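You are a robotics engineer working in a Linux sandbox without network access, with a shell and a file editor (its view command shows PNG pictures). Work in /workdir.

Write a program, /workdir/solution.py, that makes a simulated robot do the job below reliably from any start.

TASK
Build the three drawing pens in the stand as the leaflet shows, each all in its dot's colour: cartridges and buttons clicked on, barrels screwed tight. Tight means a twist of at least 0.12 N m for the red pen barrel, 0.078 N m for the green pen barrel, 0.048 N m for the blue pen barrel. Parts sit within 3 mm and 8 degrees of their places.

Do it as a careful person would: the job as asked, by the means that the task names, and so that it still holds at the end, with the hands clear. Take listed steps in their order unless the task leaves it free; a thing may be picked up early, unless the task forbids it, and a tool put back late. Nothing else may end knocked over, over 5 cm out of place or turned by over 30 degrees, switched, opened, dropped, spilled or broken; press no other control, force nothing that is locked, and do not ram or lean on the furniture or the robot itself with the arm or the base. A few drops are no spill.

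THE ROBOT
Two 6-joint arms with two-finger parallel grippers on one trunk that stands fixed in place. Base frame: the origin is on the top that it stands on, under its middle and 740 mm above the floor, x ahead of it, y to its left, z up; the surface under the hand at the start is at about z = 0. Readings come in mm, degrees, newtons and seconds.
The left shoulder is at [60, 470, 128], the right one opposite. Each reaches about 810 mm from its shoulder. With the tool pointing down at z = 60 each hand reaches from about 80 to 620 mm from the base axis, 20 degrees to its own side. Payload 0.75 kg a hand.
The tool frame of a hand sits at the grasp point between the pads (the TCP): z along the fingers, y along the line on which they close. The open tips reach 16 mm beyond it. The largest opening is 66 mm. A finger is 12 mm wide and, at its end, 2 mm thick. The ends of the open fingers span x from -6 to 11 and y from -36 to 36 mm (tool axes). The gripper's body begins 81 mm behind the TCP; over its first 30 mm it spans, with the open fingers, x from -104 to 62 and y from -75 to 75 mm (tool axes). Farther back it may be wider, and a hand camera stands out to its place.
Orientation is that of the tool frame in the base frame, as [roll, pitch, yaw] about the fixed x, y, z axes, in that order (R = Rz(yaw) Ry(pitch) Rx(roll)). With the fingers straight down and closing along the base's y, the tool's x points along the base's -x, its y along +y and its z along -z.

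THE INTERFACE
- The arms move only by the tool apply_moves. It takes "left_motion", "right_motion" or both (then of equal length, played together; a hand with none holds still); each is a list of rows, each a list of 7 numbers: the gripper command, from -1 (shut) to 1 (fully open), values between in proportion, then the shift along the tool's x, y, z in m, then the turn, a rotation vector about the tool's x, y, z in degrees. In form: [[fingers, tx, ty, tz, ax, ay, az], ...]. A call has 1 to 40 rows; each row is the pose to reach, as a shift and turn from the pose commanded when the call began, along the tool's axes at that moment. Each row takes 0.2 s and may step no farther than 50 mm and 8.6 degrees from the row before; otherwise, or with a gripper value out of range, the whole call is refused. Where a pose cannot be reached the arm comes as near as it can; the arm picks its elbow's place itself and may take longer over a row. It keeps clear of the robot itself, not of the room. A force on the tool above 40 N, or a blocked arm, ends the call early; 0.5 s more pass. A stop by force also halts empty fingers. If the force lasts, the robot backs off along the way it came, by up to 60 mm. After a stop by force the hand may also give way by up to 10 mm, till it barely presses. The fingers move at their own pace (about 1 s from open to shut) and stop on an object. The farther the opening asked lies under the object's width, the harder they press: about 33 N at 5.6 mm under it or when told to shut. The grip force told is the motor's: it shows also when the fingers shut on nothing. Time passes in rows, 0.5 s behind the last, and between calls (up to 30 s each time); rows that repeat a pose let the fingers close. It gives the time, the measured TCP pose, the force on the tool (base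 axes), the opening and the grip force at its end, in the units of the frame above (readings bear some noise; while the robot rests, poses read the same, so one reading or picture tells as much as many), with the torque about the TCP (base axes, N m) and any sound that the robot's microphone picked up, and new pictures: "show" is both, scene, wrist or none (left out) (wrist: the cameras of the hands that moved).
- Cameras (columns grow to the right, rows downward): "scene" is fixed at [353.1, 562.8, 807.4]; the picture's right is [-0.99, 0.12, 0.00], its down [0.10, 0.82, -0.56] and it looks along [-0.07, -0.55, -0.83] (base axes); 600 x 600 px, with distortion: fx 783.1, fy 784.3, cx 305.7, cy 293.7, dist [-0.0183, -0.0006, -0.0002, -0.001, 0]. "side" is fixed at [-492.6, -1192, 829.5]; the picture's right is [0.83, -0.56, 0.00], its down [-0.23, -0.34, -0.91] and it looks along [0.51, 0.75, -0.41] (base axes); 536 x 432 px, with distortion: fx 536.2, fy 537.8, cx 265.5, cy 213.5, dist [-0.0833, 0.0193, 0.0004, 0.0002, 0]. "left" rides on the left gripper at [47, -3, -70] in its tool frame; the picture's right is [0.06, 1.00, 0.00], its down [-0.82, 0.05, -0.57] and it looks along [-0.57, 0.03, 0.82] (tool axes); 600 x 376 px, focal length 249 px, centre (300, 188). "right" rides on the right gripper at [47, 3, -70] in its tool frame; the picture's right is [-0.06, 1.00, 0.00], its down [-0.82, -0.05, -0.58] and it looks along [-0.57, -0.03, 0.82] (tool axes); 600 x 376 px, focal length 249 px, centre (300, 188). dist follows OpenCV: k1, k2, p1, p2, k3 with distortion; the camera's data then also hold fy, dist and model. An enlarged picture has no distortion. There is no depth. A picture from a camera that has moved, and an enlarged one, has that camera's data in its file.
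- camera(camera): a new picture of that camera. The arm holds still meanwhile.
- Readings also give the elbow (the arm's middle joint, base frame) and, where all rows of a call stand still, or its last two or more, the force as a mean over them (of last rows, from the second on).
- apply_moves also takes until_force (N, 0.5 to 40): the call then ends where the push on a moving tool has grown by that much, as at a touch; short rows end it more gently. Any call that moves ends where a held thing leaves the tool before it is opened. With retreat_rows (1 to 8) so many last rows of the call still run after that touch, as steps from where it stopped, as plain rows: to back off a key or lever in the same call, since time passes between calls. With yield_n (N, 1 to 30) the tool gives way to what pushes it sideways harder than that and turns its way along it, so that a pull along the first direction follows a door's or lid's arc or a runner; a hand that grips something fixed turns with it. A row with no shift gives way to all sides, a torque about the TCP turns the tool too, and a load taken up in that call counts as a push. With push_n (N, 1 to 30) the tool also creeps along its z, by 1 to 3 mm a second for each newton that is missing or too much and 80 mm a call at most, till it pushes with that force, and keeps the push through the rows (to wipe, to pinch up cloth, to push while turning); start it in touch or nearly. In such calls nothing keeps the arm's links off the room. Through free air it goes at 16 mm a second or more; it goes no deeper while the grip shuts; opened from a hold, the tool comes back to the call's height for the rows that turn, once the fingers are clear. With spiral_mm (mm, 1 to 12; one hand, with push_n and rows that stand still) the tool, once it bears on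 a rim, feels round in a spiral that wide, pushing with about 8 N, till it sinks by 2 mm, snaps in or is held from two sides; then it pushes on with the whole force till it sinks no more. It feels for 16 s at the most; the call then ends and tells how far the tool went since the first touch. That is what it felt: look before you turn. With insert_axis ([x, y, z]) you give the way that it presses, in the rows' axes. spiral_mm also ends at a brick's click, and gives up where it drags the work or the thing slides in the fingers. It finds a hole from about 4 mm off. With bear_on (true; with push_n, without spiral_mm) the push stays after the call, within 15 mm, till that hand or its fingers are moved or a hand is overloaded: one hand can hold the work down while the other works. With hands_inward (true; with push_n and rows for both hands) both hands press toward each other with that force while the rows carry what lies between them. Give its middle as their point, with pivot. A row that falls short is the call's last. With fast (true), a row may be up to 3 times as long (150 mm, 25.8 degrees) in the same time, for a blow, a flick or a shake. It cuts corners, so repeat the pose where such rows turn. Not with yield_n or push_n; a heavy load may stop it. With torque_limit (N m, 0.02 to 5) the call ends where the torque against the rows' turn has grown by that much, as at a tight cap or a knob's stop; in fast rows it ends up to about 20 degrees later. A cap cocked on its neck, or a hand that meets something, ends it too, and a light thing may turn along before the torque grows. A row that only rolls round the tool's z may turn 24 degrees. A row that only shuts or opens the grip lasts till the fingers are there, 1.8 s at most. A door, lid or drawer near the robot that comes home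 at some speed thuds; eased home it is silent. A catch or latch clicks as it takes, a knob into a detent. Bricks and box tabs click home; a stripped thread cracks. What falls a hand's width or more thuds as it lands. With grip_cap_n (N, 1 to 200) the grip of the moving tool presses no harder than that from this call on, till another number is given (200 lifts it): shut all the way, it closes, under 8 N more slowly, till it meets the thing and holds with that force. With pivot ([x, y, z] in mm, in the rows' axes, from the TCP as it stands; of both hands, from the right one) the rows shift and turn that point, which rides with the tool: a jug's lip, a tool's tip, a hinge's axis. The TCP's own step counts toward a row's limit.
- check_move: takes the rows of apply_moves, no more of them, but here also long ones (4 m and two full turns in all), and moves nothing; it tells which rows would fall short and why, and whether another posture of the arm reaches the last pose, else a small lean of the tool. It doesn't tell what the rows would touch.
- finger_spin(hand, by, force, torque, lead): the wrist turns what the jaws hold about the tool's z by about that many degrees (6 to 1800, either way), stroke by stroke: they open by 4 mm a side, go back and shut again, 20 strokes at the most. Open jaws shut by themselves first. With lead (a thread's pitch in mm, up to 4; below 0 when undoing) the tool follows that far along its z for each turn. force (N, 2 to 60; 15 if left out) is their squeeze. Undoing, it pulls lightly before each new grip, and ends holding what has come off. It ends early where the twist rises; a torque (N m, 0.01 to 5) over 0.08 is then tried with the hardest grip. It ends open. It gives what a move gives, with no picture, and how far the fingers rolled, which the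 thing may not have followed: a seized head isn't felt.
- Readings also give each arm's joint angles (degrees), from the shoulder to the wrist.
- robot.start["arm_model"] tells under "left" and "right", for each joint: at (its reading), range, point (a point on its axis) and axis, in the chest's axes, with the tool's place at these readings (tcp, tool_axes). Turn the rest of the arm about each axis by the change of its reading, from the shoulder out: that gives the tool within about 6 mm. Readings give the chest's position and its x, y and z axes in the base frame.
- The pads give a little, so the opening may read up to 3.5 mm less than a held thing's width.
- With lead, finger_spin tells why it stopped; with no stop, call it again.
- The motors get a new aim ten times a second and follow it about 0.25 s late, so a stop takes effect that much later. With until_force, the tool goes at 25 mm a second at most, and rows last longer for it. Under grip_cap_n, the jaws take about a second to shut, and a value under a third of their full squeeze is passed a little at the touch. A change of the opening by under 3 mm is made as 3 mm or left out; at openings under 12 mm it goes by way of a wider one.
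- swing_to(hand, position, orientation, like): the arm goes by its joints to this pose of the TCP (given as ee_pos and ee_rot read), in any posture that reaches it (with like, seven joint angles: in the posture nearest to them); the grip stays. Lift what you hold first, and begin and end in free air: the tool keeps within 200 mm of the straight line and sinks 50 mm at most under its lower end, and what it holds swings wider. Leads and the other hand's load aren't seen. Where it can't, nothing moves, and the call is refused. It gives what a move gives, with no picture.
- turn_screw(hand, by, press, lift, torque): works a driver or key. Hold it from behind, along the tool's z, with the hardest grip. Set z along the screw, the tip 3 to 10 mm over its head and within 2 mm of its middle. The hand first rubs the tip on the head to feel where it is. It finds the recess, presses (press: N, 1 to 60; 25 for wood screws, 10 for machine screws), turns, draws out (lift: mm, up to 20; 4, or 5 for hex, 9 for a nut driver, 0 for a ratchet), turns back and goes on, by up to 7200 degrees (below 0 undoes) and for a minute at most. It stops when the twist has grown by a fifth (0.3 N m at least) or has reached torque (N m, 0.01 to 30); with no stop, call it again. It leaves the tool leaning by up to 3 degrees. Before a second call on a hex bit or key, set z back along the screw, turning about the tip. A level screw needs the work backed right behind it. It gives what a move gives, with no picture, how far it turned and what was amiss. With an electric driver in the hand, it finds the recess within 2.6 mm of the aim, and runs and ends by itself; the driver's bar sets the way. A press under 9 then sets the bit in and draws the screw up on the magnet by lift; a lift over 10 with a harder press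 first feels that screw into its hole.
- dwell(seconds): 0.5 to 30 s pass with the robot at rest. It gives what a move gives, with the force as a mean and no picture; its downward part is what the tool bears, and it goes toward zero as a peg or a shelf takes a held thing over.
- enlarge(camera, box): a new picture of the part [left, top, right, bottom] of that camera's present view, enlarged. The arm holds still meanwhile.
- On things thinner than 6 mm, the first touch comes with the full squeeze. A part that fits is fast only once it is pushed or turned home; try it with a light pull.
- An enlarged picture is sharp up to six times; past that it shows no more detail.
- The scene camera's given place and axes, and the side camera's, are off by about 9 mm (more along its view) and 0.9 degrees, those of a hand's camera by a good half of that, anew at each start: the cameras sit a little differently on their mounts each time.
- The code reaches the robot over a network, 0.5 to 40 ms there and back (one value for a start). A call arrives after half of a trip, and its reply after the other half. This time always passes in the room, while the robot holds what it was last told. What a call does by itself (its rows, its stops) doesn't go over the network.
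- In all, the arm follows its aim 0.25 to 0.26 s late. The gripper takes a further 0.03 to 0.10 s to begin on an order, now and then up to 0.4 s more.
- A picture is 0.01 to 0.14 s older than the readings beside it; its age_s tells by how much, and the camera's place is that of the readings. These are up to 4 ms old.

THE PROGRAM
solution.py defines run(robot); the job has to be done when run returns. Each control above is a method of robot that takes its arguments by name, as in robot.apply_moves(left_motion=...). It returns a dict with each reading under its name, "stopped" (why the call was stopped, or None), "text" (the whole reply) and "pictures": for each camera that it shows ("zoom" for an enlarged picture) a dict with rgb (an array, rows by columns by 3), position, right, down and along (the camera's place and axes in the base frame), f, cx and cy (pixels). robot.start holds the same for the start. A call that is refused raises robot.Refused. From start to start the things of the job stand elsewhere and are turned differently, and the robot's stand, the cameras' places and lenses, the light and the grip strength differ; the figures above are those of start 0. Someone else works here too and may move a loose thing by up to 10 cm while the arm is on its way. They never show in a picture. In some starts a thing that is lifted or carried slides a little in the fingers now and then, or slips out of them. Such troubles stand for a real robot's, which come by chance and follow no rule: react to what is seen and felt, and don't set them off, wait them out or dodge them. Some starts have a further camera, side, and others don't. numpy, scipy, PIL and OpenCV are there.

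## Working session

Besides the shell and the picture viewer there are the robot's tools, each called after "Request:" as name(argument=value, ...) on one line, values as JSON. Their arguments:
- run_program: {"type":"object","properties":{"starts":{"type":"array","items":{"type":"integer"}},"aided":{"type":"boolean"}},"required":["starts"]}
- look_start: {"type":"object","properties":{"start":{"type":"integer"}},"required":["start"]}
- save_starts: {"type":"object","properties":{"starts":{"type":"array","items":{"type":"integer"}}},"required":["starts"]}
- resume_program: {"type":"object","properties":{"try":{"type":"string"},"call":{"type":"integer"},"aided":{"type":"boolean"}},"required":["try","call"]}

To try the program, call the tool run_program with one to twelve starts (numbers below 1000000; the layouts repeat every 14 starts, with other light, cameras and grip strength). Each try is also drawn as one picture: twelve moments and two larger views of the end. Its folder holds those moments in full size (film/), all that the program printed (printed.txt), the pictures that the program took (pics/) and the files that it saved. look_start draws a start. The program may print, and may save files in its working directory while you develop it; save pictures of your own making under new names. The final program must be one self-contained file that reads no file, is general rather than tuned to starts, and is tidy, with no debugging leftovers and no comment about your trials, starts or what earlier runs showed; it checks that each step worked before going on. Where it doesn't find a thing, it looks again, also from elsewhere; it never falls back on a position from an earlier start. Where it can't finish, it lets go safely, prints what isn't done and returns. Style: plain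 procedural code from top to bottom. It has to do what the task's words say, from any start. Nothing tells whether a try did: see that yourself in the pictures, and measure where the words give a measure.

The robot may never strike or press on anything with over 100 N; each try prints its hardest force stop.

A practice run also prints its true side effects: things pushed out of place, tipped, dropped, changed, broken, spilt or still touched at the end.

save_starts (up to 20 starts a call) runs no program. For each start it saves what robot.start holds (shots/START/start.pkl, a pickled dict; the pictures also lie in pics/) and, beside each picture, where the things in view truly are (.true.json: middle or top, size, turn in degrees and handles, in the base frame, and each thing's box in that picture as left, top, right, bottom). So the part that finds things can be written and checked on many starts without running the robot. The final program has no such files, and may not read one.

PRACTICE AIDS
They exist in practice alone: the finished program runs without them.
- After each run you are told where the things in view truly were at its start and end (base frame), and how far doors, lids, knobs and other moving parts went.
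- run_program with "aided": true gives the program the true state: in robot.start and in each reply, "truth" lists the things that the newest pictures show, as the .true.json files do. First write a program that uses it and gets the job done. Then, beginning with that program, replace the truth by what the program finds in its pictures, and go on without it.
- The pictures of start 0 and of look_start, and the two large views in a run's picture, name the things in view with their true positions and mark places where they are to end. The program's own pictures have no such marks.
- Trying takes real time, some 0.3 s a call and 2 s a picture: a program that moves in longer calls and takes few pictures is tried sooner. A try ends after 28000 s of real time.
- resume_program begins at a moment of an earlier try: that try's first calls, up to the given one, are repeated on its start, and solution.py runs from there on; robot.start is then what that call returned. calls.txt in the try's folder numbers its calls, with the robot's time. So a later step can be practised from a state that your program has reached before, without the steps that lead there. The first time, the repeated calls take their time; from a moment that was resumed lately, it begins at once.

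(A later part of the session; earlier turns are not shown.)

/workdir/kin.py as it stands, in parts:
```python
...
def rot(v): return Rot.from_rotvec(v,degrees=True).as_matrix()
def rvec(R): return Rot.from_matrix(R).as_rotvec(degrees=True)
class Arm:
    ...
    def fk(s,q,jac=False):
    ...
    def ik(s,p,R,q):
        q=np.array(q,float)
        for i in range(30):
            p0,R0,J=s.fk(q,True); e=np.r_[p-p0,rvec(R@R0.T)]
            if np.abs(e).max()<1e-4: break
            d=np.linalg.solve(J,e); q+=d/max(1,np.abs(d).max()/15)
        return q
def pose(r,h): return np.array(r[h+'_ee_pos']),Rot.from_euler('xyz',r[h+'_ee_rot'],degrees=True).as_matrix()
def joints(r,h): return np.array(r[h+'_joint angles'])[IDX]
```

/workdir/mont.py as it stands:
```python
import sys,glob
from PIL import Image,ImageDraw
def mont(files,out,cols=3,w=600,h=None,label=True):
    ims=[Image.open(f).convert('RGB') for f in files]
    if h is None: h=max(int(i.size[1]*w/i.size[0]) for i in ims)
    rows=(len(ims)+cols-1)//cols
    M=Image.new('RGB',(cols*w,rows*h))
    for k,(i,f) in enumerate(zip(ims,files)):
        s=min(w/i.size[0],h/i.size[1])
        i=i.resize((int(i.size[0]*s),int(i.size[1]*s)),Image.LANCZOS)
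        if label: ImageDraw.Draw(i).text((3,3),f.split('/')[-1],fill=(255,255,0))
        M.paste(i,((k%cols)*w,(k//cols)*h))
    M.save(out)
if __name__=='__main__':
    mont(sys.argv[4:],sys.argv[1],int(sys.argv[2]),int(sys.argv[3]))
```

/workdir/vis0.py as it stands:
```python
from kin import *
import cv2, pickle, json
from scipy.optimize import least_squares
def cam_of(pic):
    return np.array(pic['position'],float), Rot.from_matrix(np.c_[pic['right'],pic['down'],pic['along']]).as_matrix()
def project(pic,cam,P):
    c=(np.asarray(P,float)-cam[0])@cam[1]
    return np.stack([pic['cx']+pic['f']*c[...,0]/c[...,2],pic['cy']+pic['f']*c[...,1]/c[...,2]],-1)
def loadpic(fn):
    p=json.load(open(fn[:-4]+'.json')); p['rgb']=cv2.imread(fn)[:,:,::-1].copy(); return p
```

View /workdir/v/a.png

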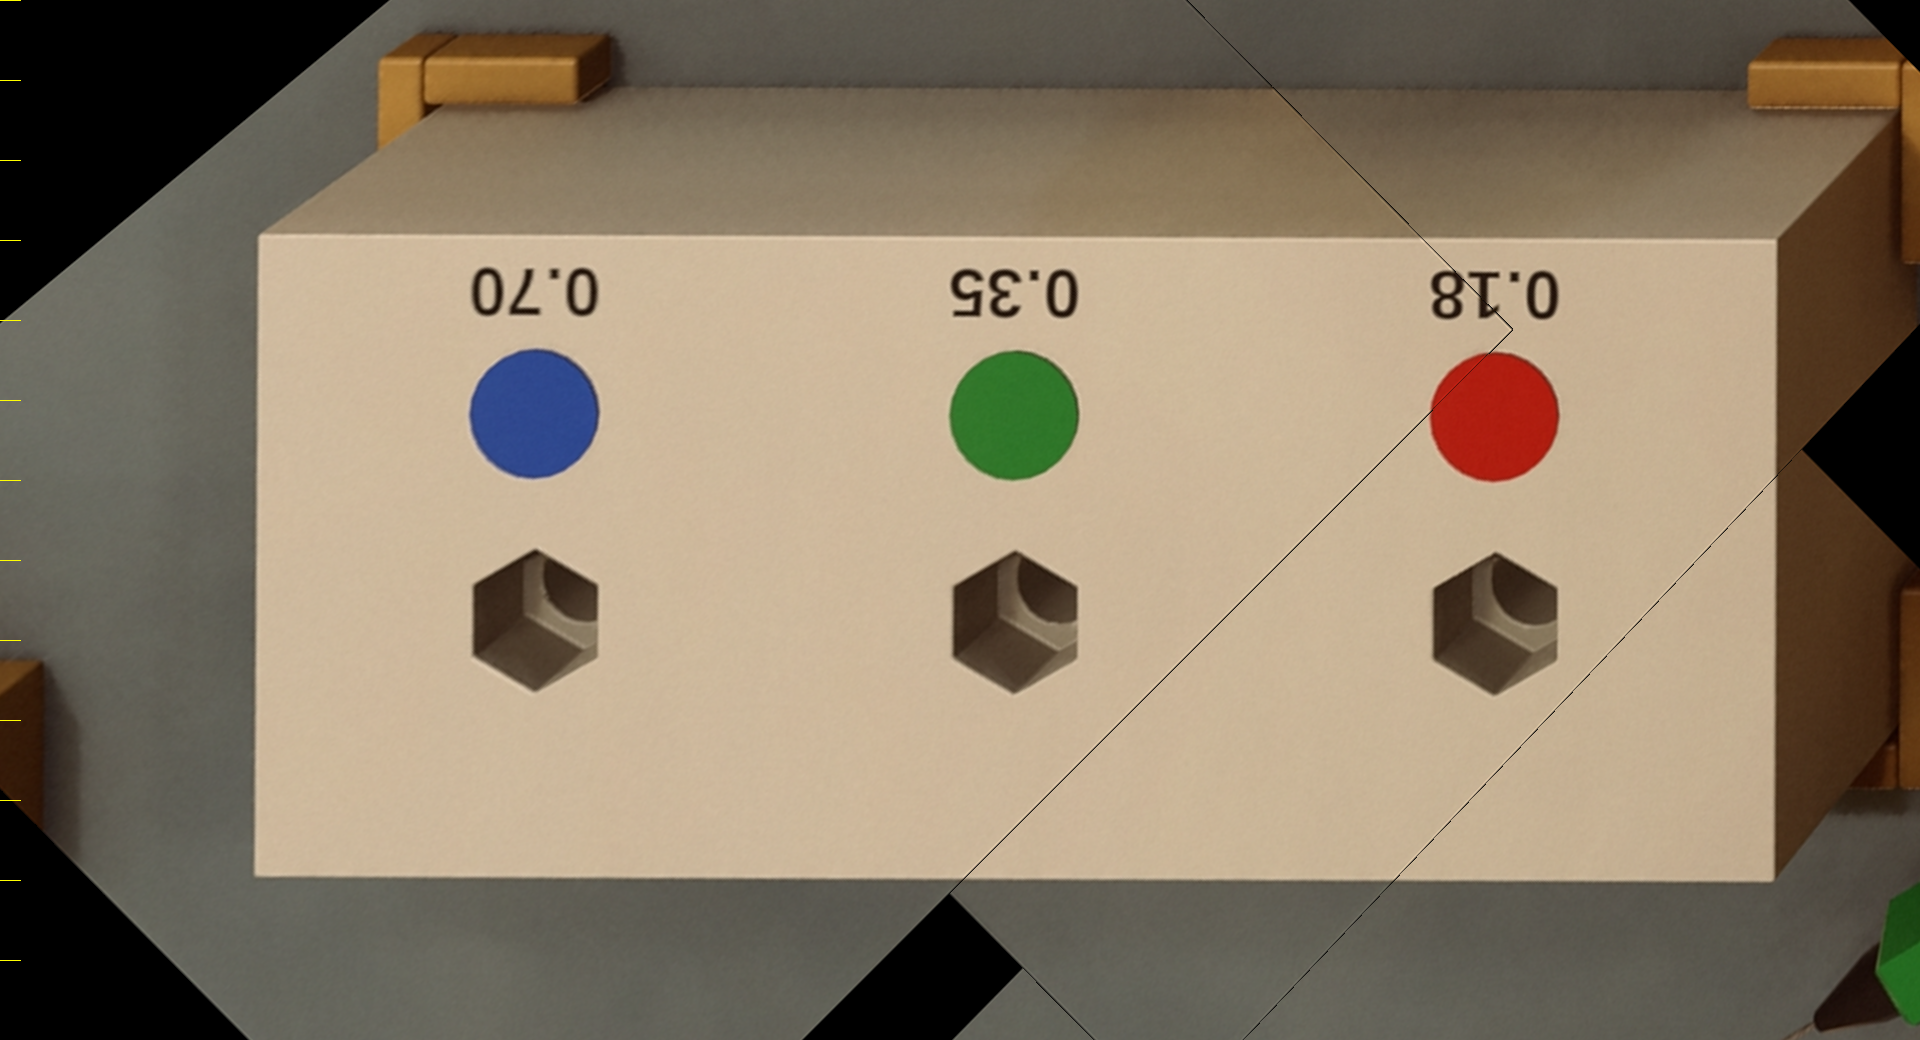

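```bash
cd /workdir; cat >> vis0.py <<'EOF'
def stand_edges():
    P=[];N=[];K=[]
    for i,y in enumerate((60,0,-60)):
        for a in np.arange(0,360,15)*np.pi/180:
            n=np.array([np.cos(a),np.sin(a),0]); P.append(np.array([-18,y,48.1])+8*n);N.append(n);K.append(1)
        for a in np.arange(30,390,60)*np.pi/180:
            n=np.array([np.cos(a),np.sin(a),0]); t=np.array([-n[1],n[0],0])
            for s in (-2.5,0,2.5): P.append(np.array([8,y,48])+7.8*n+s*t);N.append(n);K.append(2)
    for sg in (1,-1):
        for y in np.arange(-90,91,5): P.append([40*sg,y,48]);N.append([-sg,0,0]);K.append(0)
        for x in np.arange(-35,36,5): P.append([x,95*sg,48]);N.append([0,-sg,0]);K.append(0)
    return np.array(P,float),np.array(N,float),np.array(K)
EP,EN,EK=stand_edges()
def sample(img,uv):
    uv=np.asarray(uv,np.float32)
    return cv2.remap(img,uv[...,0]-.5,uv[...,1]-.5,cv2.INTER_CUBIC,borderMode=cv2.BORDER_REPLICATE)
def fit_stand(pic,cam,widths=(8,4,2.5,2),dbg=None):
    rgb=pic['rgb'].astype(np.float32); H,W=rgb.shape[:2]
    g=rgb.min(2)
    T=np.cross(EN,[0,0,1.])
    for w in widths:
        uv=project(pic,cam,EP); t=project(pic,cam,EP+.1*T)-uv; t/=np.linalg.norm(t,axis=1)[:,None]
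        n=np.c_[t[:,1],-t[:,0]]; n*=np.sign(((project(pic,cam,EP+.1*EN)-uv)*n).sum(1))[:,None]
        s=np.arange(-w-1,w+1.01,.25)
        prof=np.mean([sample(g,uv[:,None]+s[None,:,None]*n[:,None]+k*t[:,None]) for k in (-1,0,1)],0)
        d=prof[:,8:]-prof[:,:-8]; sc=d/(prof[:,8:]+prof[:,:-8]+20)
        k=d.argmax(1); k=np.clip(k,1,d.shape[1]-2); i=np.arange(len(k))
        a,b,c=d[i,k-1],d[i,k],d[i,k+1]
        off=s[4:-4][k]+.25*np.clip((a-c)/(2*(a-2*b+c)-1e-6),-1,1)
        ok=(sc[i,k]>.07)&(b>=a)&(b>=c)&(uv>4).all(1)&(uv[:,0]<W-4)&(uv[:,1]<H-4)
        tgt=uv+off[:,None]*n
        mk=lambda x:(cam[0]+x[:3],rot(x[3:])@cam[1])
        res=lambda x:((project(pic,mk(x),EP[ok])-tgt[ok])*n[ok]).sum(1)
        r=least_squares(res,np.zeros(6),loss='cauchy',f_scale=max(.2,w/8)); cam=mk(r.x)
    e=np.full(len(EP),np.nan); e[ok]=-res(r.x)
    if dbg is not None:
        im=cv2.resize(pic['rgb'],None,fx=2,fy=2)
        for p,x in zip(tgt,e):
            if np.isfinite(x): cv2.circle(im,(int(p[0]*2),int(p[1]*2)),2,(0,255,0) if abs(x)<.5 else (255,0,255),-1)
        cv2.imwrite(dbg,im[:,:,::-1])
    return cam,e
def chroma(rgb):
    f=rgb.astype(np.float32); R,G,B=f[...,0],f[...,1],f[...,2]; s=f.sum(2)+30
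    return (R-np.maximum(1.6*G,B))/s,(G-np.maximum(R,B))/s,(B-np.maximum(R,G))/s
def blobs(m,lo=12):
    n,lab,st,ce=cv2.connectedComponentsWithStats(m.astype(np.uint8))
    return [(ce[i]+.5,st[i,4]) for i in range(1,n) if st[i,4]>=lo]
def rough(pic,cam):
    D=np.array([[-18,60,48],[-18,0,48],[-18,-60,48.]]); uv=project(pic,cam,D)
    ch=chroma(pic['rgb']); C=[[b for b in blobs(c>t) if np.linalg.norm(b[0]-u)<70] for c,t,u in zip(ch,(.0,.03,.03),uv)]
    best=None
    import itertools
    for tri in itertools.product(*C):
        q=np.array([b[0] for b in tri]); d=q-uv; sc=np.abs(d-d.mean(0)).sum()+.2*np.linalg.norm(d.mean(0))
        if best is None or sc<best[0]: best=sc,q
    if best is None: return None
    mk=lambda x:(cam[0]+x[:3],rot(x[3:])@cam[1])
    return mk(least_squares(lambda x:np.r_[(project(pic,mk(x),D)-best[1]).ravel(),x[:3]/8,x[3:]/3],np.zeros(6)).x)
EOF
cat > t4.py <<'EOF'
from vis0 import *
out={}
for s in (9,1,8,11):
    D=pickle.load(open(f'runs/004_start{s}/log.pkl','rb')); C=D['C']*[1,1,0]
    out[s]=[];EE=[]
    for k,l in enumerate(D['log']):
        if 'r' not in l or not l['r']['pictures']: continue
        h=l['h']; pic=l['r']['pictures'][h]; c0=cam_of(pic); c0=(c0[0]-C,c0[1])
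        c1=rough(pic,c0)
        if c1 is None: print(s,k,'none'); continue
        c2,e=fit_stand(pic,c1,dbg=f'v/f_{s}_{k}.png' if s==9 and k<12 else None)
        good=np.abs(e)<.5; EE.append(e)
        if s==9: print(s,k,h,good.sum(),np.isfinite(e).sum(),'%.2f'%np.sqrt(np.mean(e[good]**2)),c2[0]-c0[0],rvec(c2[1]@c0[1].T),joints(l['r'],h))
        out[s].append(dict(h=h,k=k,cam=(c2[0]+C,c2[1]),n=good.sum(),r={a:b for a,b in l['r'].items() if a!='pictures'},dq=l['dq'],c0=cam_of(pic)))
    EE=np.array(EE); print(s,[np.nanmedian(EE[:,EK==k]) for k in range(3)],[o['n'] for o in out[s]][:0],np.percentile([o['n'] for o in out[s]],[0,10,50]))
pickle.dump(out,open('cams.pkl','wb'))
EOF
python3 t4.py
```

```text
9 2 left 215 223 0.19 [11.3   1.74 -5.78] [ 1.71  1.43 -1.53] [  59.3    6.4  100.9   -8.5   48.4 -105.9]
9 4 left 212 224 0.18 [11.25  1.26 -6.82] [ 1.7   1.42 -1.58] [  59.1    7.4  102.4   -8.8   47.1 -106.6]
9 5 left 185 201 0.20 [10.45  7.33 -5.41] [ 2.12  1.03 -1.25] [ 67.4   9.4  96.5 -11.3  41.   49.6]
9 7 left 188 200 0.18 [10.16  6.84 -5.41] [ 2.13  1.04 -1.27] [ 67.5  10.4  96.1 -11.3  40.6  49.5]
9 8 left 208 225 0.20 [10.41  9.36 -4.87] [ 2.17  1.75 -1.09] [ 70.6   4.3  97.  -21.4  57.6  73.5]
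9 10 left 213 225 0.22 [10.19 10.12 -4.83] [ 2.23  1.73 -1.06] [ 70.7   2.6  97.9 -21.7  58.2  73.7]
9 11 left 163 165 0.17 [ 7.23  1.76 -6.19] [ 0.8   2.13 -2.06] [  51.8   11.6   96.1    0.3   68.4 -124.5]
9 13 left 155 157 0.18 [ 7.22  1.41 -6.63] [ 0.65  2.26 -2.19] [  51.5   13.1   95.2    0.8   69.  -124.9]
9 14 left 214 222 0.18 [10.65  1.94 -6.73] [ 1.67  1.51 -1.17] [  57.8    4.6  108.9  -14.8   46.9 -121.4]
9 16 left 220 226 0.19 [10.75  1.87 -6.78] [ 1.71  1.31 -1.17] [  58.4    3.6  109.7  -15.8   46.3 -120.7]
9 17 left 202 206 0.17 [ 8.33  3.54 -5.03] [ 0.8  2.  -2.7] [  59.3   44.8   37.1    1.4   95.6 -110.1]
9 19 left 197 200 0.16 [ 8.57  3.36 -5.08] [ 0.72  2.22 -2.69] [  59.4   46.6   37.     1.5   95.5 -109.4]
9 20 left 224 229 0.19 [ 4.63  9.4  -2.57] [ 0.75  2.21 -2.94] [55.9 36.5 49.   6.7 83.5 62.8]
9 22 left 225 230 0.20 [ 5.23 10.09 -2.35] [ 0.65  2.11 -2.84] [55.8 35.1 48.6  6.9 84.1 63.1]
9 23 left 214 230 0.22 [14.77  3.92 -4.23] [ 2.33  1.   -0.44] [ 68.2 -14.9 117.9 -25.   47.4 -62. ]
9 25 left 216 230 0.23 [13.99  3.98 -4.73] [ 2.29  0.78 -0.62] [ 68.2 -16.3 119.  -25.   46.8 -62.9]
9 26 left 210 230 0.20 [11.53  6.96 -7.62] [ 2.18  0.93 -0.87] [ 66.7 -13.  122.4 -22.1  34.8  82.2]
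9 28 left 205 230 0.19 [11.11  6.75 -7.38] [ 2.12  1.18 -0.8 ] [ 66.3 -11.9 123.  -21.3  34.3  82.1]
9 29 left 222 228 0.20 [ 6.27 10.47 -3.26] [ 1.41  2.13 -2.3 ] [62.1 32.4 54.  -4.9 80.2 61.9]
9 31 left 223 230 0.19 [ 6.52 10.06 -2.92] [ 1.41  2.36 -2.32] [62.  34.2 53.2 -4.4 80.6 61.6]
9 32 left 216 229 0.22 [14.68  3.15 -4.65] [ 2.28  0.69 -0.29] [ 69.  -11.  117.7 -27.9  42.6 -77.9]
9 34 left 220 230 0.23 [14.02  3.16 -4.48] [ 2.34  0.48 -0.43] [ 69.  -12.5 119.  -28.2  41.6 -78.6]
9 35 left 182 186 0.19 [ 7.11  3.46 -5.44] [ 0.85  1.64 -2.67] [  60.2   35.6   39.2    0.7  100.6 -121.3]
9 37 left 182 185 0.17 [ 7.48  3.61 -5.62] [ 0.82  1.89 -2.81] [  60.2   37.5   38.3    1.2  101.1 -121.5]
9 38 left 208 219 0.22 [ 5.91 11.25 -1.87] [ 1.18  2.64 -2.24] [62.  29.6 61.  -4.6 85.6 59.6]
9 40 left 212 228 0.20 [ 6.   10.53 -2.22] [ 1.23  2.6  -2.29] [61.8 27.8 62.  -4.6 85.2 60.1]
9 41 left 185 193 0.22 [ 9.98  2.86 -6.62] [ 1.52  1.63 -1.63] [  63.1    0.8  100.6  -10.7   64.4 -108.2]
9 43 left 184 192 0.22 [ 9.75  2.9  -6.31] [ 1.67  1.52 -1.67] [  63.3   -0.8  101.9  -11.    63.6 -108.7]
9 52 right 175 205 0.22 [-2.06  3.39  7.46] [ 0.14 -1.   -0.2 ] [  52.6    9.5  102.1   37.8   29.4 -132.7]
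9 54 right 182 203 0.24 [-2.84  4.23  6.78] [ 0.03 -1.08 -0.12] [  52.6   11.1  102.7   38.2   29.2 -133.5]
9 55 right 170 212 0.20 [-1.83 -1.07  5.07] [ 1.01 -0.75  0.48] [ 76.7  24.7  79.9 -30.6  54.4  53.2]
9 57 right 178 213 0.22 [-2.26 -0.51  4.85] [ 0.92 -0.81  0.43] [ 77.   26.7  78.4 -31.1  55.6  53.8]
9 58 right 166 213 0.21 [3.   0.65 2.78] [-0.3  -0.94 -0.32] [ 42.4  10.6  98.5  36.1  44.4 -68.4]
9 60 right 173 213 0.21 [2.27 0.54 3.43] [-0.16 -1.21 -0.35] [ 42.3   9.1  99.8  36.6  43.8 -69.2]
9 61 right 172 194 0.24 [-3.89  7.79  7.4 ] [ 0.48 -1.06 -0.3 ] [  62.8   24.5   68.2    1.3   66.1 -120.9]
9 63 right 163 187 0.24 [-4.2   8.2   7.13] [ 0.45 -1.19 -0.14] [  62.7   26.5   67.1    0.8   66.6 -121.7]
9 64 right 158 181 0.23 [-2.53 -1.95  2.72] [ 0.25 -1.44 -0.01] [54.9 21.6 82.9 -1.9 63.7 48.6]
9 66 right 163 180 0.25 [-2.93 -2.16  2.64] [ 0.29 -1.55 -0.03] [54.8 20.1 83.5 -2.3 63.7 49.1]
9 67 right 171 207 0.25 [-1.96 -2.68  1.08] [ 0.5  -0.91 -0.13] [67.9 20.2 76.5 -2.2 53.6 54.1]
9 69 right 174 214 0.23 [-1.6  -2.46  2.16] [ 0.64 -0.89 -0.18] [68.  20.1 75.3 -2.5 53.7 54.3]
9 70 right 210 228 0.22 [-3.94  7.78  4.9 ] [ 0.5  -1.55 -0.67] [  55.8   30.3   53.8    0.2   93.7 -134. ]
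9 72 right 218 223 0.22 [-2.28  9.29  4.99] [ 0.17 -1.22 -0.41] [  55.5   32.1   52.8    0.5   94.4 -134.8]
9 73 right 190 227 0.21 [-5.59  9.13  7.73] [ 0.8  -0.49  0.63] [ 73.    6.6 106.5 -35.6  42.3 -84.4]
9 75 right 201 228 0.23 [-6.12  8.61  7.44] [ 0.9  -0.62  0.74] [ 73.2   5.2 107.7 -36.2  41.4 -84. ]
9 76 right 196 217 0.22 [-2.88 -2.47  1.05] [ 0.07 -1.23 -0.38] [53.9 27.1 66.1 12.1 72.3 59.2]
9 78 right 173 214 0.22 [-1.23 -3.01  0.96] [ 0.3  -0.81 -0.47] [53.8 29.1 64.7 12.5 73.1 60. ]
9 79 right 178 212 0.23 [1.67 7.83 7.29] [ 0.77 -0.41 -0.18] [ 66.   19.3  72.4  -9.8  71.6 -87.4]
9 81 right 185 215 0.26 [-0.33  7.44  7.05] [ 0.85 -0.92 -0.01] [ 66.2  17.8  72.7  -9.9  71.8 -88.1]
9 82 right 181 202 0.23 [-0.66 -2.85  0.3 ] [ 0.02 -1.   -0.27] [50.2 21.  78.8 19.9 58.6 27.2]
9 84 right 198 216 0.24 [-0.68 -2.93 -0.28] [ 0.03 -1.06 -0.47] [50.4 22.2 79.6 20.1 58.8 28. ]
9 85 right 195 206 0.21 [-4.63  8.3   5.84] [ 0.52 -1.36 -0.53] [  60.1   40.    47.4    0.9   86.5 -136.8]
9 87 right 188 201 0.20 [-4.61  8.94  5.69] [ 0.44 -1.33 -0.41] [  60.5   41.7   46.5    0.2   86.8 -137.1]
9 88 right 181 212 0.22 [3.42 0.8  3.14] [-0.3  -1.02 -0.22] [ 47.1  15.4  98.8  40.7  43.7 -73.4]
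9 90 right 177 207 0.22 [3.29 0.48 3.45] [-0.22 -1.02 -0.36] [ 47.   14.   99.5  41.   43.4 -72.4]
9 91 right 165 213 0.25 [-2.29  7.02  7.3 ] [ 0.76 -0.53  0.18] [  64.2   -2.5  106.6   -8.8   42.4 -104.8]
9 93 right 194 214 0.27 [-3.93  7.5   8.74] [ 0.62 -0.88  0.33] [  64.4   -3.8  107.7   -9.1   41.9 -105.2]
9 [np.float64(-0.021822837264469312), np.float64(-0.2560076996104077), np.float64(-0.25486080619723595)] [] [155.  165.5 189. ]
1 [np.float64(-0.020366464771004334), np.float64(-0.40252431144927947), np.float64(-0.4089816379089305)] [] [146.  156.5 171.5]
8 [np.float64(-0.02402296131508302), np.float64(-0.3347480217529457), np.float64(-0.33781061176040317)] [] [119. 128. 173.]
11 [np.float64(-0.02277708487320488), np.float64(-0.1693379602878308), np.float64(-0.17655818004428528)] [] [ 44.  175.  206.5]
```

```bash
cd /workdir; sed -i 's/g=rgb.min(2)$/g=(rgb.min(2)\/255)**2.2*255/; s/sc=d\/(prof\[:,8:\]+prof\[:,:-8\]+20)/sc=d\/(prof[:,8:]+prof[:,:-8]+4)/; s/sc\[i,k\]>.07/sc[i,k]>.13/' vis0.py; python3 t4.py | grep float; cat > t5.py <<'EOF'
from vis0 import *
import sys
out=pickle.load(open('cams.pkl','rb'))
PTS=np.array([[x,y,48] for x in (-35,0,35) for y in (-85,0,85)],float)
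pic=dict(f=249.3,cx=300,cy=188)
def grav(A,q):
    # lever arms of unit masses at TCP-100 and the elbow
    p,R,J=A.fk(q,True)
    m=p-R[:,2]*110
    t=np.array([-(J[2,i]*180/np.pi+np.cross(J[3:,i],m-p)[2]) for i in range(6)])/500
    return t
for s in out:
    st=pickle.load(open(f'shots/{s}/start.pkl','rb')); D=pickle.load(open(f'runs/004_start{s}/log.pkl','rb')); C=D['C']*[1,1,0]
    for h in ('left','right'):
        A=Arm(st,h); L=[o for o in out[s] if o['h']==h and o['n']>140]
        p,R=pose(st,h); c=cam_of(st['pictures'][h]); cp=R.T@(c[0]-p); cR=R.T@c[1]
        Q=[A.ik(*pose(o['r'],h),joints(o['r'],h)) for o in L]; G=[grav(A,q) for q in Q]; U=[project(pic,o['cam'],PTS+C) for o in L]
        def model(x,i):
            q=Q[i]+x[:6]+x[12:18]*G[i]+x[18:24]*np.sign(L[i]['dq'])
            p,R=A.fk(q); Rb=rot(x[27:30]); p=Rb@(p-A.pt[1])+A.pt[1]+x[24:27]; R=Rb@R
            return p+R@(cp+x[6:9]),R@rot(x[9:12])@cR
        for name,sig in (('off',[3]*6+[5]*3+[.6]*3+[0]*18),('off+grav',[3]*6+[5]*3+[.6]*3+[0,2,2,2,2,0]+[0]*12),('+back',[3]*6+[5]*3+[.6]*3+[0,2,2,2,2,0]+[.3]*6+[0]*6),('+base',[3]*6+[5]*3+[.6]*3+[0,2,2,2,2,0]+[.3]*6+[5]*3+[1]*3)):
            sig=np.array(sig,float); f=sig>0
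            def full(y):
                x=np.zeros(30); x[f]=y; return x
            def res(y): 
                x=full(y); return np.r_[np.concatenate([(project(pic,model(x,i),PTS+C)-U[i]).ravel()/.5 for i in range(len(L))]),y/sig[f]]
            r=least_squares(res,np.zeros(f.sum()),method='lm'); x=full(r.x)
            e=np.array([model(x,i)[0]-L[i]['cam'][0] for i in range(len(L))])
            print(s,h,name,'px %.2f'%(np.sqrt(np.mean(r.fun[:-f.sum()]**2))*.5),'mm',e.std(0),'off',x[:6],'cam',x[6:12],*(['g',x[13:17]] if sig[13] else []),*(['b',x[18:24]] if sig[18] and not sig[24] else []),*(['base',x[24:]] if sig[24] else []))
EOF
python3 t5.py
```

```text
9 [np.float64(-0.011459021908050985), np.float64(-0.09110389689936771), np.float64(-0.06847012449800016)] [] [155. 186. 210.]
1 [np.float64(-0.015648821545169687), np.float64(-0.1028073998014947), np.float64(-0.07880850206388218)] [] [174.  199.5 216.5]
8 [np.float64(-0.016759063504890127), np.float64(-0.10249715488817375), np.float64(-0.07741139718814724)] [] [171. 181. 208.]
11 [np.float64(-0.01578951538344326), np.float64(-0.09473788067057386), np.float64(-0.09841729434003912)] [] [ 41.  177.  210.5]
9 left off px 0.70 mm [0.82 0.8  1.21] off [-1.08  0.1  -0.73  1.28  2.43 -3.2 ] cam [ 0.55  1.74  6.91 -0.11  0.14  0.11]
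9 left off+grav px 0.56 mm [0.77 0.94 1.  ] off [-0.93  0.25 -1.8   1.03  2.47 -3.06] cam [ 0.86  1.2   8.52 -0.26  0.02  0.11] g [-0.34  1.74  0.2   0.51]
9 left +back px 0.53 mm [0.79 0.92 1.  ] off [-0.93  0.26 -1.8   1.04  2.46 -3.07] cam [ 0.89  1.23  8.45 -0.25  0.02  0.11] g [-0.34  1.74  0.05  0.33] b [-0.01 -0.01 -0.02 -0.01 -0.01 -0.04]
9 left +base px 0.32 mm [0.45 0.52 0.23] off [-0.44 -1.26 -1.03  1.07  2.8  -2.78] cam [ 0.18  1.04  5.04 -0.31  0.19  0.1 ] g [ 0.    0.85 -1.55 -2.54] base [ 5.76  0.31 -2.74  0.55  1.14  0.05]
9 right off px 0.46 mm [0.59 0.5  0.34] off [ 0.63 -0.13  0.23 -1.17 -0.91  0.86] cam [ 0.48 -4.24 -4.3  -0.16 -0.11  0.08]
9 right off+grav px 0.43 mm [0.56 0.5  0.3 ] off [ 0.63 -0.62  0.53 -1.17 -1.01  0.87] cam [ 0.33 -4.22 -3.48 -0.16 -0.07  0.08] g [ 0.3  -0.2   1.16  0.42]
9 right +back px 0.33 mm [0.53 0.48 0.25] off [ 0.63 -0.57  0.33 -1.17 -0.98  0.87] cam [ 0.36 -4.22 -3.49 -0.16 -0.08  0.08] g [0.26 0.09 1.16 0.11] b [-0.02 -0.04 -0.03 -0.02 -0.02  0.02]
9 right +base px 0.30 mm [0.47 0.32 0.28] off [ 0.31 -0.51  0.14 -1.17 -0.87  0.64] cam [ 0.32 -4.23 -4.61 -0.17 -0.06  0.08] g [ 0.18 -0.13 -0.02  0.58] base [-2.72  0.89 -1.26 -0.19  0.1   0.04]
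1 left off px 0.44 mm [0.5  0.41 0.43] off [ 0.25 -0.05  0.07 -0.24 -0.41 -2.56] cam [ 5.34  5.58 -6.26  0.53 -0.18  0.03]
1 left off+grav px 0.42 mm [0.53 0.38 0.41] off [ 0.24 -0.09  0.07 -0.23 -0.41 -2.56] cam [ 5.07  5.58 -6.82  0.53 -0.09  0.03] g [ 0.11 -0.01  0.06 -0.6 ]
1 left +back px 0.36 mm [0.49 0.36 0.4 ] off [ 0.23 -0.08  0.1  -0.22 -0.41 -2.57] cam [ 5.05  5.59 -6.84  0.53 -0.09  0.03] g [ 0.1  -0.05  0.06 -0.6 ] b [-0.01 -0.   -0.02 -0.04 -0.01 -0.03]
1 left +base px 0.35 mm [0.51 0.31 0.39] off [ 0.12  0.63 -0.2  -0.23 -0.4  -2.64] cam [ 5.03  5.55 -7.1   0.52 -0.09  0.03] g [-0.06  0.15 -0.3  -0.7 ] base [-1.24  0.36 -0.59 -0.39 -0.26 -0.01]
1 right off px 0.38 mm [0.4  0.32 0.48] off [-0.23 -0.03 -0.03  0.41  0.19  1.76] cam [ 6.51 -1.01 -7.57 -0.12  0.23  0.09]
1 right off+grav px 0.36 mm [0.35 0.27 0.51] off [-0.23 -0.52  0.01  0.39  0.11  1.75] cam [ 6.39 -0.88 -6.63 -0.1   0.25  0.09] g [0.31 0.16 1.33 0.77]
1 right +back px 0.30 mm [0.35 0.22 0.48] off [-0.23 -0.5  -0.04  0.39  0.12  1.75] cam [ 6.43 -0.89 -6.62 -0.1   0.25  0.08] g [0.29 0.23 1.36 0.65] b [-0.02 -0.01 -0.03 -0.04 -0.03 -0.03]
1 right +base px 0.29 mm [0.37 0.23 0.41] off [-0.08 -0.43 -0.09  0.4   0.09  1.85] cam [ 6.31 -0.86 -6.08 -0.1   0.28  0.09] g [0.22 0.45 1.84 0.44] base [ 1.26 -0.57  0.42  0.07 -0.03 -0.01]
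8 left off px 0.73 mm [0.69 0.75 0.78] off [-0.2   0.62 -0.58 -1.14  1.55 -1.06] cam [-3.85  6.01  9.14 -0.07 -0.07 -0.03]
8 left off+grav px 0.51 mm [0.59 0.82 0.31] off [-0.21  1.7  -0.53 -1.08  1.62 -1.07] cam [-4.03  5.8   7.71 -0.07 -0.02 -0.02] g [-0.97 -0.43 -4.38 -0.31]
8 left +back px 0.45 mm [0.56 0.81 0.3 ] off [-0.21  1.67 -0.75 -1.08  1.63 -1.07] cam [-4.09  5.78  7.83 -0.08 -0.   -0.02] g [-0.96 -0.07 -4.17 -0.46] b [-0.01 -0.04 -0.03 -0.03 -0.02 -0.03]
8 left +base px 0.28 mm [0.37 0.24 0.29] off [ 0.24 -0.34  0.13 -1.12  1.81 -0.76] cam [-4.26  5.54  8.25 -0.13  0.06 -0.03] g [-0.12 -0.35 -0.96 -1.06] base [ 5.46 -1.06 -1.78  0.33  0.37 -0.03]
8 right off px 0.64 mm [0.98 0.74 0.28] off [-0.   -0.21  0.24  1.01 -1.1   0.49] cam [ 2.13 -1.29  3.75 -0.35 -0.67  0.04]
8 right off+grav px 0.44 mm [0.57 0.67 0.46] off [-0.04 -1.16  1.24  1.09 -1.3   0.46] cam [ 1.36 -0.88  4.14 -0.22 -0.41  0.03] g [ 0.66 -0.89  0.21 -1.19]
8 right +back px 0.42 mm [0.56 0.67 0.46] off [-0.04 -1.15  1.27  1.09 -1.31  0.46] cam [ 1.37 -0.87  4.12 -0.22 -0.42  0.03] g [ 0.66 -0.93  0.21 -1.15] b [-0.01 -0.03 -0.04 -0.02 -0.03 -0.03]
8 right +base px 0.29 mm [0.57 0.35 0.38] off [-0.29  0.64 -0.2   1.08 -1.37  0.23] cam [ 1.27 -1.    5.34 -0.24 -0.36  0.02] g [-0.01  0.4   0.33 -0.44] base [-4.15 -1.7   0.76  0.67 -0.24 -0.03]
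11 left off px 0.43 mm [0.48 0.33 0.72] off [ 0.76 -0.46  0.04 -1.75 -0.1   0.6 ] cam [-2.24 -2.92  6.82  0.17 -0.2   0.01]
11 left off+grav px 0.41 mm [0.58 0.37 0.72] off [ 0.77 -0.56  0.53 -1.75 -0.14  0.58] cam [-2.32 -2.97  7.78  0.16 -0.18  0.01] g [-0.05 -0.72  1.42  1.85]
11 left +back px 0.31 mm [0.57 0.36 0.74] off [ 0.77 -0.53  0.43 -1.75 -0.13  0.58] cam [-2.24 -3.03  7.75  0.14 -0.2   0.01] g [-0.07 -0.58  1.42  1.64] b [-0.03 -0.02 -0.03 -0.06 -0.02 -0.05]
11 left +base px 0.23 mm [0.42 0.24 0.18] off [ 0.54 -0.99  0.04 -1.81  0.18  0.42] cam [-2.79 -2.9   4.62  0.17 -0.07  0.02] g [ 0.11 -0.29 -0.23  0.03] base [-0.16 -1.69 -1.41  0.18  0.77 -0.06]
11 right off px 1.64 mm [0.89 1.76 1.42] off [-0.5   0.14  0.21  4.51 -3.41  3.43] cam [-3.71  1.45 -1.25 -0.44  0.25  0.12]
11 right off+grav px 0.98 mm [0.66 2.6  0.86] off [-0.38 -3.8   3.51  4.21 -3.96  3.51] cam [-3.34 -0.69  6.69 -0.83  0.23  0.15] g [ 2.28 -2.65  7.92 -0.57]
11 right +back px 0.93 mm [0.63 2.57 0.89] off [-0.38 -3.76  3.52  4.21 -3.95  3.51] cam [-3.35 -0.65  6.49 -0.82  0.24  0.15] g [ 2.28 -2.7   7.8  -0.63] b [-0.03 -0.04 -0.05 -0.04 -0.03 -0.06]
11 right +base px 0.36 mm [0.78 0.42 0.48] off [-1.48  0.   -0.41  4.26 -4.03  2.53] cam [-2.11 -0.35  6.73 -0.68 -0.04  0.11] g [-0.18  0.02 -0.94  0.2 ] base [-16.7   -2.93   2.36  -0.52   0.08  -0.16]
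```

```bash
cd /workdir
cat > exp/steps.py <<'EOF'
import pickle,time,itertools
def run(robot):
    S={'r':robot.start}; log=[]
    A={h:Arm(robot.start,h) for h in ('left','right')}
    qc={h:A[h].ik(*pose(robot.start,h),joints(robot.start,h)) for h in A}
    def go(h,q,g=1,hold=0,**k):
        q=np.array(q,float); p0,R0=A[h].fk(qc[h]); n=1
        while True:
            T=[A[h].fk(qc[h]+(q-qc[h])*(i+1)/n) for i in range(n)]
            ok=all(np.linalg.norm(a[0]-b[0])<40 and np.linalg.norm(rvec(a[1].T@b[1]))<8 for a,b in zip([(p0,R0)]+T,T))
            if ok: break
            n+=1
        rows=[[g,*(R0.T@(p-p0)/1000),*rvec(R0.T@R)] for p,R in T]; rows+=rows[-1:]*hold
        r=robot.apply_moves(**{h+'_motion':rows},**k)
        S['r']=r
        log.append(dict(h=h,qc=q.copy(),dq=q-qc[h],r=r))
        qc[h]=q.copy()
        if r['stopped']: print('stopped',r['stopped'])
        return r
    def zoom(h,P,half):
        pic=robot.camera(camera=h)['pictures'][h]
        c=(np.array(P)-pic['position'])@np.c_[pic['right'],pic['down'],pic['along']]
        u,v=pic['cx']+pic['f']*c[0]/c[2],pic['cy']+pic['f']*c[1]/c[2]
        z=robot.enlarge(camera=h,box=[max(0,u-half),max(0,v-half*.627),min(600,u+half),min(376,v+half*.627)])['pictures']['zoom']
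        log.append(dict(h=h,full=pic,zoom=z))
    def at(h,p,az,tilt,roll=0,**k):
        R=rot([0,0,az])@rot([0,-tilt,0])@np.diag([-1.,1,-1])@rot([0,0,roll])
        sh=A[h].pt[1]; a=np.degrees(np.arctan2(p[1]-sh[1],p[0]-sh[0]))
        seed=np.array([a*A[h].ax[0][2],15,70,0,80,0.]); R1=A[h].fk(seed)[1]; seed[5]+=rvec(R1.T@R)[2]*A[h].ax[0][2]
        q=A[h].ik(np.array(p,float),R,seed); print(h,q); return go(h,q,hold=2,**k)
    h='left'
    # nib close-ups (start 9: blue nib at 256,78)
    at(h,[262,105,130],-60,0); zoom(h,[256,78,20],70)
    at(h,[270,55,70],-72,0); zoom(h,[256,78,20],90)
    at(h,[330,215,120],0,0); zoom(h,[395,210,40],80)
    # hand shape
    at(h,[300,100,250],-90,0); at('right',[300,-180,310],90,60); robot.camera(camera='right')
    at(h,[300,100,250],-90,0,90); robot.camera(camera='right')
    at(h,[300,100,250],-90,0,90,g=-1); robot.camera(camera='right')
    at(h,[300,100,250],-90,0,-90,g=-.5); robot.camera(camera='right'); zoom('right',[300,100,255],70)
    at('right',[320,-185,150],0,25); zoom('right',[395,-185,70],90); zoom('right',[395,-185,90],50)
    go('right',[0,-10,95,0,95,0])
    at(h,[350,40,120],-55,35)
    for j in range(5):
        for sg in (1,-1):
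            d=np.zeros(6); d[j]=sg*(.05 if j==0 else .1)
            if j in(1,2): go(h,qc[h]+d*(12 if j==1 else 7))
            for i in range(14): go(h,qc[h]+d)
    pickle.dump(dict(start=robot.start,log=log),open('log.pkl','wb'))
EOF
cat kin.py exp/steps.py > solution.py
```

```text
(no output)
```

Request:
run_program(starts=[9])

```text
start 9: the program ran to its end; ended at 138 s after 171 calls; force stops 0; side effects: none; picture: runs/005_start9/film.png
truly, at the start (base frame, mm): red nib unit middle [472.0, 93.0, 20.0], turned -20.0 degrees; green nib unit middle [410.0, 145.0, 20.0], turned -59.0 degrees; blue nib unit middle [256.0, 78.0, 20.0], turned 162.0 degrees; red ink cartridge middle [395.0, 210.0, 40.0], turned -90.0 degrees; red pen barrel middle [395.0, -130.0, 55.0], turned -90.0 degrees; red end button middle [385.0, -296.0, 20.0], turned 77.0 degrees; green ink cartridge middle [395.0, 320.0, 40.0], turned -90.0 degrees; green pen barrel middle [395.0, -185.0, 55.0], turned -90.0 degrees; green end button middle [284.0, -101.0, 20.0], turned 83.0 degrees; blue ink cartridge middle [395.0, 265.0, 40.0], turned -90.0 degrees; blue pen barrel middle [395.0, -240.0, 55.0], turned -90.0 degrees; blue end button middle [257.0, -228.0, 20.0], turned 161.0 degrees
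truly, at the end (base frame, mm): red nib unit middle [472.0, 93.0, 20.0], turned -20.0 degrees; green nib unit middle [410.0, 145.0, 20.0], turned -59.0 degrees; blue nib unit middle [256.0, 78.0, 20.0], turned 162.0 degrees; red ink cartridge middle [395.0, 210.0, 40.0], turned -90.0 degrees; red pen barrel middle [395.0, -130.0, 55.0], turned -90.0 degrees; red end button middle [385.0, -296.0, 20.0], turned 77.0 degrees; green ink cartridge middle [395.0, 320.0, 40.0], turned -90.0 degrees; green pen barrel middle [395.0, -185.0, 55.0], turned -90.0 degrees; green end button middle [284.0, -101.0, 20.0], turned 83.0 degrees; blue ink cartridge middle [395.0, 265.0, 40.0], turned -90.0 degrees; blue pen barrel middle [395.0, -240.0, 55.0], turned -90.0 degrees; blue end button middle [257.0, -228.0, 20.0], turned 161.0 degrees; pen stand middle [345.0, 40.0, 30.0], turned -90.0 degrees; pen parts board middle [345.0, 40.0, 19.0], turned -90.0 degrees; drawing pen set leaflet middle [614.0, 9.0, 133.0], turned -89.0 degrees
left [61.03 13.33 91.43 -0.   75.27  0.99]
left [63.15 25.62 84.47 -0.01 69.95 -8.88]
left [ 43.35   5.66 104.     0.03  70.36  43.3 ]
left [ 57.03  17.24  62.62  -0.03 100.18 -33.01]
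right [ 25.99 -17.27 111.53  58.81  65.45 -80.27]
left [  57.05   17.21   62.66   -0.04  100.1  -122.99]
left [  57.05   17.21   62.66   -0.04  100.1  -122.99]
left [ 57.02  17.2   62.67   0.04 100.14  56.99]
right [ 58.36  -1.55 110.7  -24.62  59.56  68.82]
left [56.28 13.89 99.97 -1.42 31.2   2.23]
```

```bash
cd /workdir; cat > t6.py <<'EOF'
from kin import *
import pickle
D=pickle.load(open('runs/005_start9/log.pkl','rb')); A=Arm(D['start'],'left')
L=[l for l in D['log'] if l['h']=='left' and 'qc' in l]
cur=None;row=[]
for a,b in zip(L,L[1:]):
    if np.count_nonzero(np.abs(b['dq'])>1e-9)!=1 or np.abs(b['dq']).max()>3: continue
    j=np.abs(b['dq']).argmax(); key=(j,np.sign(b['dq'][j]))
    J=A.fk(b['qc'],True)[2]; dp=pose(b['r'],'left')[0]-pose(a['r'],'left')[0]
    d=J[:3,j]@dp/(J[:3,j]@J[:3,j])
    if key!=cur: print(); print(key,'mm/deg %.1f'%np.linalg.norm(J[:3,j]),end=': '); cur=key
    print('%.2f(%.1f)'%(d,np.linalg.norm(dp-d*J[:3,j])),end=' ')
EOF
python3 t6.py; ls runs/005_start9/pics/*.png | tr '\n' ' '; P=runs/005_start9/pics; python3 mont.py v/a.png 2 900 $(ls $P/*zoom.png); python3 mont.py v/b.png 2 900 $(ls $P/*right.png | sed -n 2,5p)
```

```text
(np.int64(0), np.float64(1.0)) mm/deg 9.1: -0.01(0.1) 0.01(0.1) 0.01(0.1) 0.02(0.2) 0.10(0.1) 0.00(0.1) 0.16(0.4) 0.03(0.1) 0.02(0.1) 0.14(0.2) 0.01(0.1) 0.01(0.1) 0.02(0.1) 0.11(0.7) 
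(np.int64(0), np.float64(-1.0)) mm/deg 9.1: 0.00(0.2) 0.02(0.0) -0.03(0.2) -0.04(0.1) -0.05(0.2) -0.21(0.1) -0.01(0.1) 0.00(0.1) 0.00(0.1) 0.00(0.1) -0.11(0.1) -0.06(0.1) -0.05(0.1) -0.06(0.1) 
(np.int64(1), np.float64(1.0)) mm/deg 9.1: 0.01(1.0) 0.11(0.3) 0.13(0.2) 0.04(0.5) 0.04(0.1) 0.03(0.1) 0.21(0.3) 0.14(0.2) 0.13(0.4) 0.36(0.3) 0.01(0.0) 0.19(0.7) 0.07(0.4) -0.01(0.3) 0.01(0.0) 
(np.int64(1), np.float64(-1.0)) mm/deg 9.1: -0.01(0.6) -0.02(0.1) -0.01(0.0) -0.02(0.1) 0.00(0.4) -0.06(0.6) -0.02(0.1) -0.03(0.1) -0.06(0.1) -0.05(0.4) -0.20(0.8) -0.22(0.6) -0.06(0.0) -0.02(0.2) -0.09(0.6) 
(np.int64(2), np.float64(1.0)) mm/deg 8.4: 0.29(1.1) 0.06(0.3) 0.17(0.3) 0.07(1.0) 0.15(0.2) 0.08(0.1) 0.18(1.0) 0.05(0.1) -0.01(0.1) 0.13(0.2) 0.14(1.0) -0.02(0.1) 0.03(0.1) 0.07(0.1) 0.28(0.5) 
(np.int64(2), np.float64(-1.0)) mm/deg 8.4: -0.11(0.4) -0.31(0.1) -0.04(0.0) -0.18(0.2) -0.26(0.3) -0.22(0.4) -0.01(0.1) -0.04(0.0) -0.04(0.3) -0.32(0.1) -0.08(0.2) -0.12(0.3) -0.03(0.0) -0.04(0.1) -0.04(0.1) 
(np.int64(3), np.float64(1.0)) mm/deg 1.8: 0.21(0.5) 0.04(0.6) -0.06(0.3) -0.22(0.2) 0.03(0.2) -0.05(0.2) 0.07(0.6) 0.03(0.6) 0.00(0.0) 0.80(0.1) 0.03(0.3) -0.00(0.1) -0.05(0.2) 0.03(0.1) 
(np.int64(3), np.float64(-1.0)) mm/deg 1.8: -0.02(0.2) 0.03(0.3) -0.00(0.1) -0.00(0.1) -0.00(0.1) -0.57(1.0) -0.03(0.1) -0.35(0.1) -0.04(0.2) -0.00(0.1) 0.00(0.0) -0.00(0.1) -0.35(0.1) 0.00(0.0) 
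(np.int64(4), np.float64(1.0)) mm/deg 3.5: 0.03(0.1) 0.00(0.0) -0.03(0.2) 0.49(0.4) -0.03(0.1) 0.00(0.0) -0.02(0.1) 0.00(0.0) -0.02(0.1) 0.47(0.4) -0.05(1.0) -0.01(0.4) 0.02(0.1) 0.41(0.5) 
(np.int64(4), np.float64(-1.0)) mm/deg 3.5: 0.05(0.0) 0.02(0.1) -0.03(0.1) -0.02(0.1) -0.02(0.1) -0.06(0.1) -0.20(0.1) -0.32(0.4) -0.08(0.1) -0.04(0.1) -0.05(0.0) -0.02(0.2) -0.67(0.9) -0.11(0.4) runs/005_start9/pics/000_left.png runs/005_start9/pics/000_right.png runs/005_start9/pics/000_scene.png runs/005_start9/pics/000_side.png runs/005_start9/pics/002_left.png runs/005_start9/pics/003_zoom.png runs/005_start9/pics/005_left.png runs/005_start9/pics/006_zoom.png runs/005_start9/pics/009_left.png runs/005_start9/pics/010_zoom.png runs/005_start9/pics/014_right.png runs/005_start9/pics/016_right.png runs/005_start9/pics/019_right.png runs/005_start9/pics/022_right.png runs/005_start9/pics/023_right.png runs/005_start9/pics/024_zoom.png runs/005_start9/pics/026_right.png runs/005_start9/pics/027_zoom.png runs/005_start9/pics/028_right.png runs/005_start9/pics/029_zoom.png 
```

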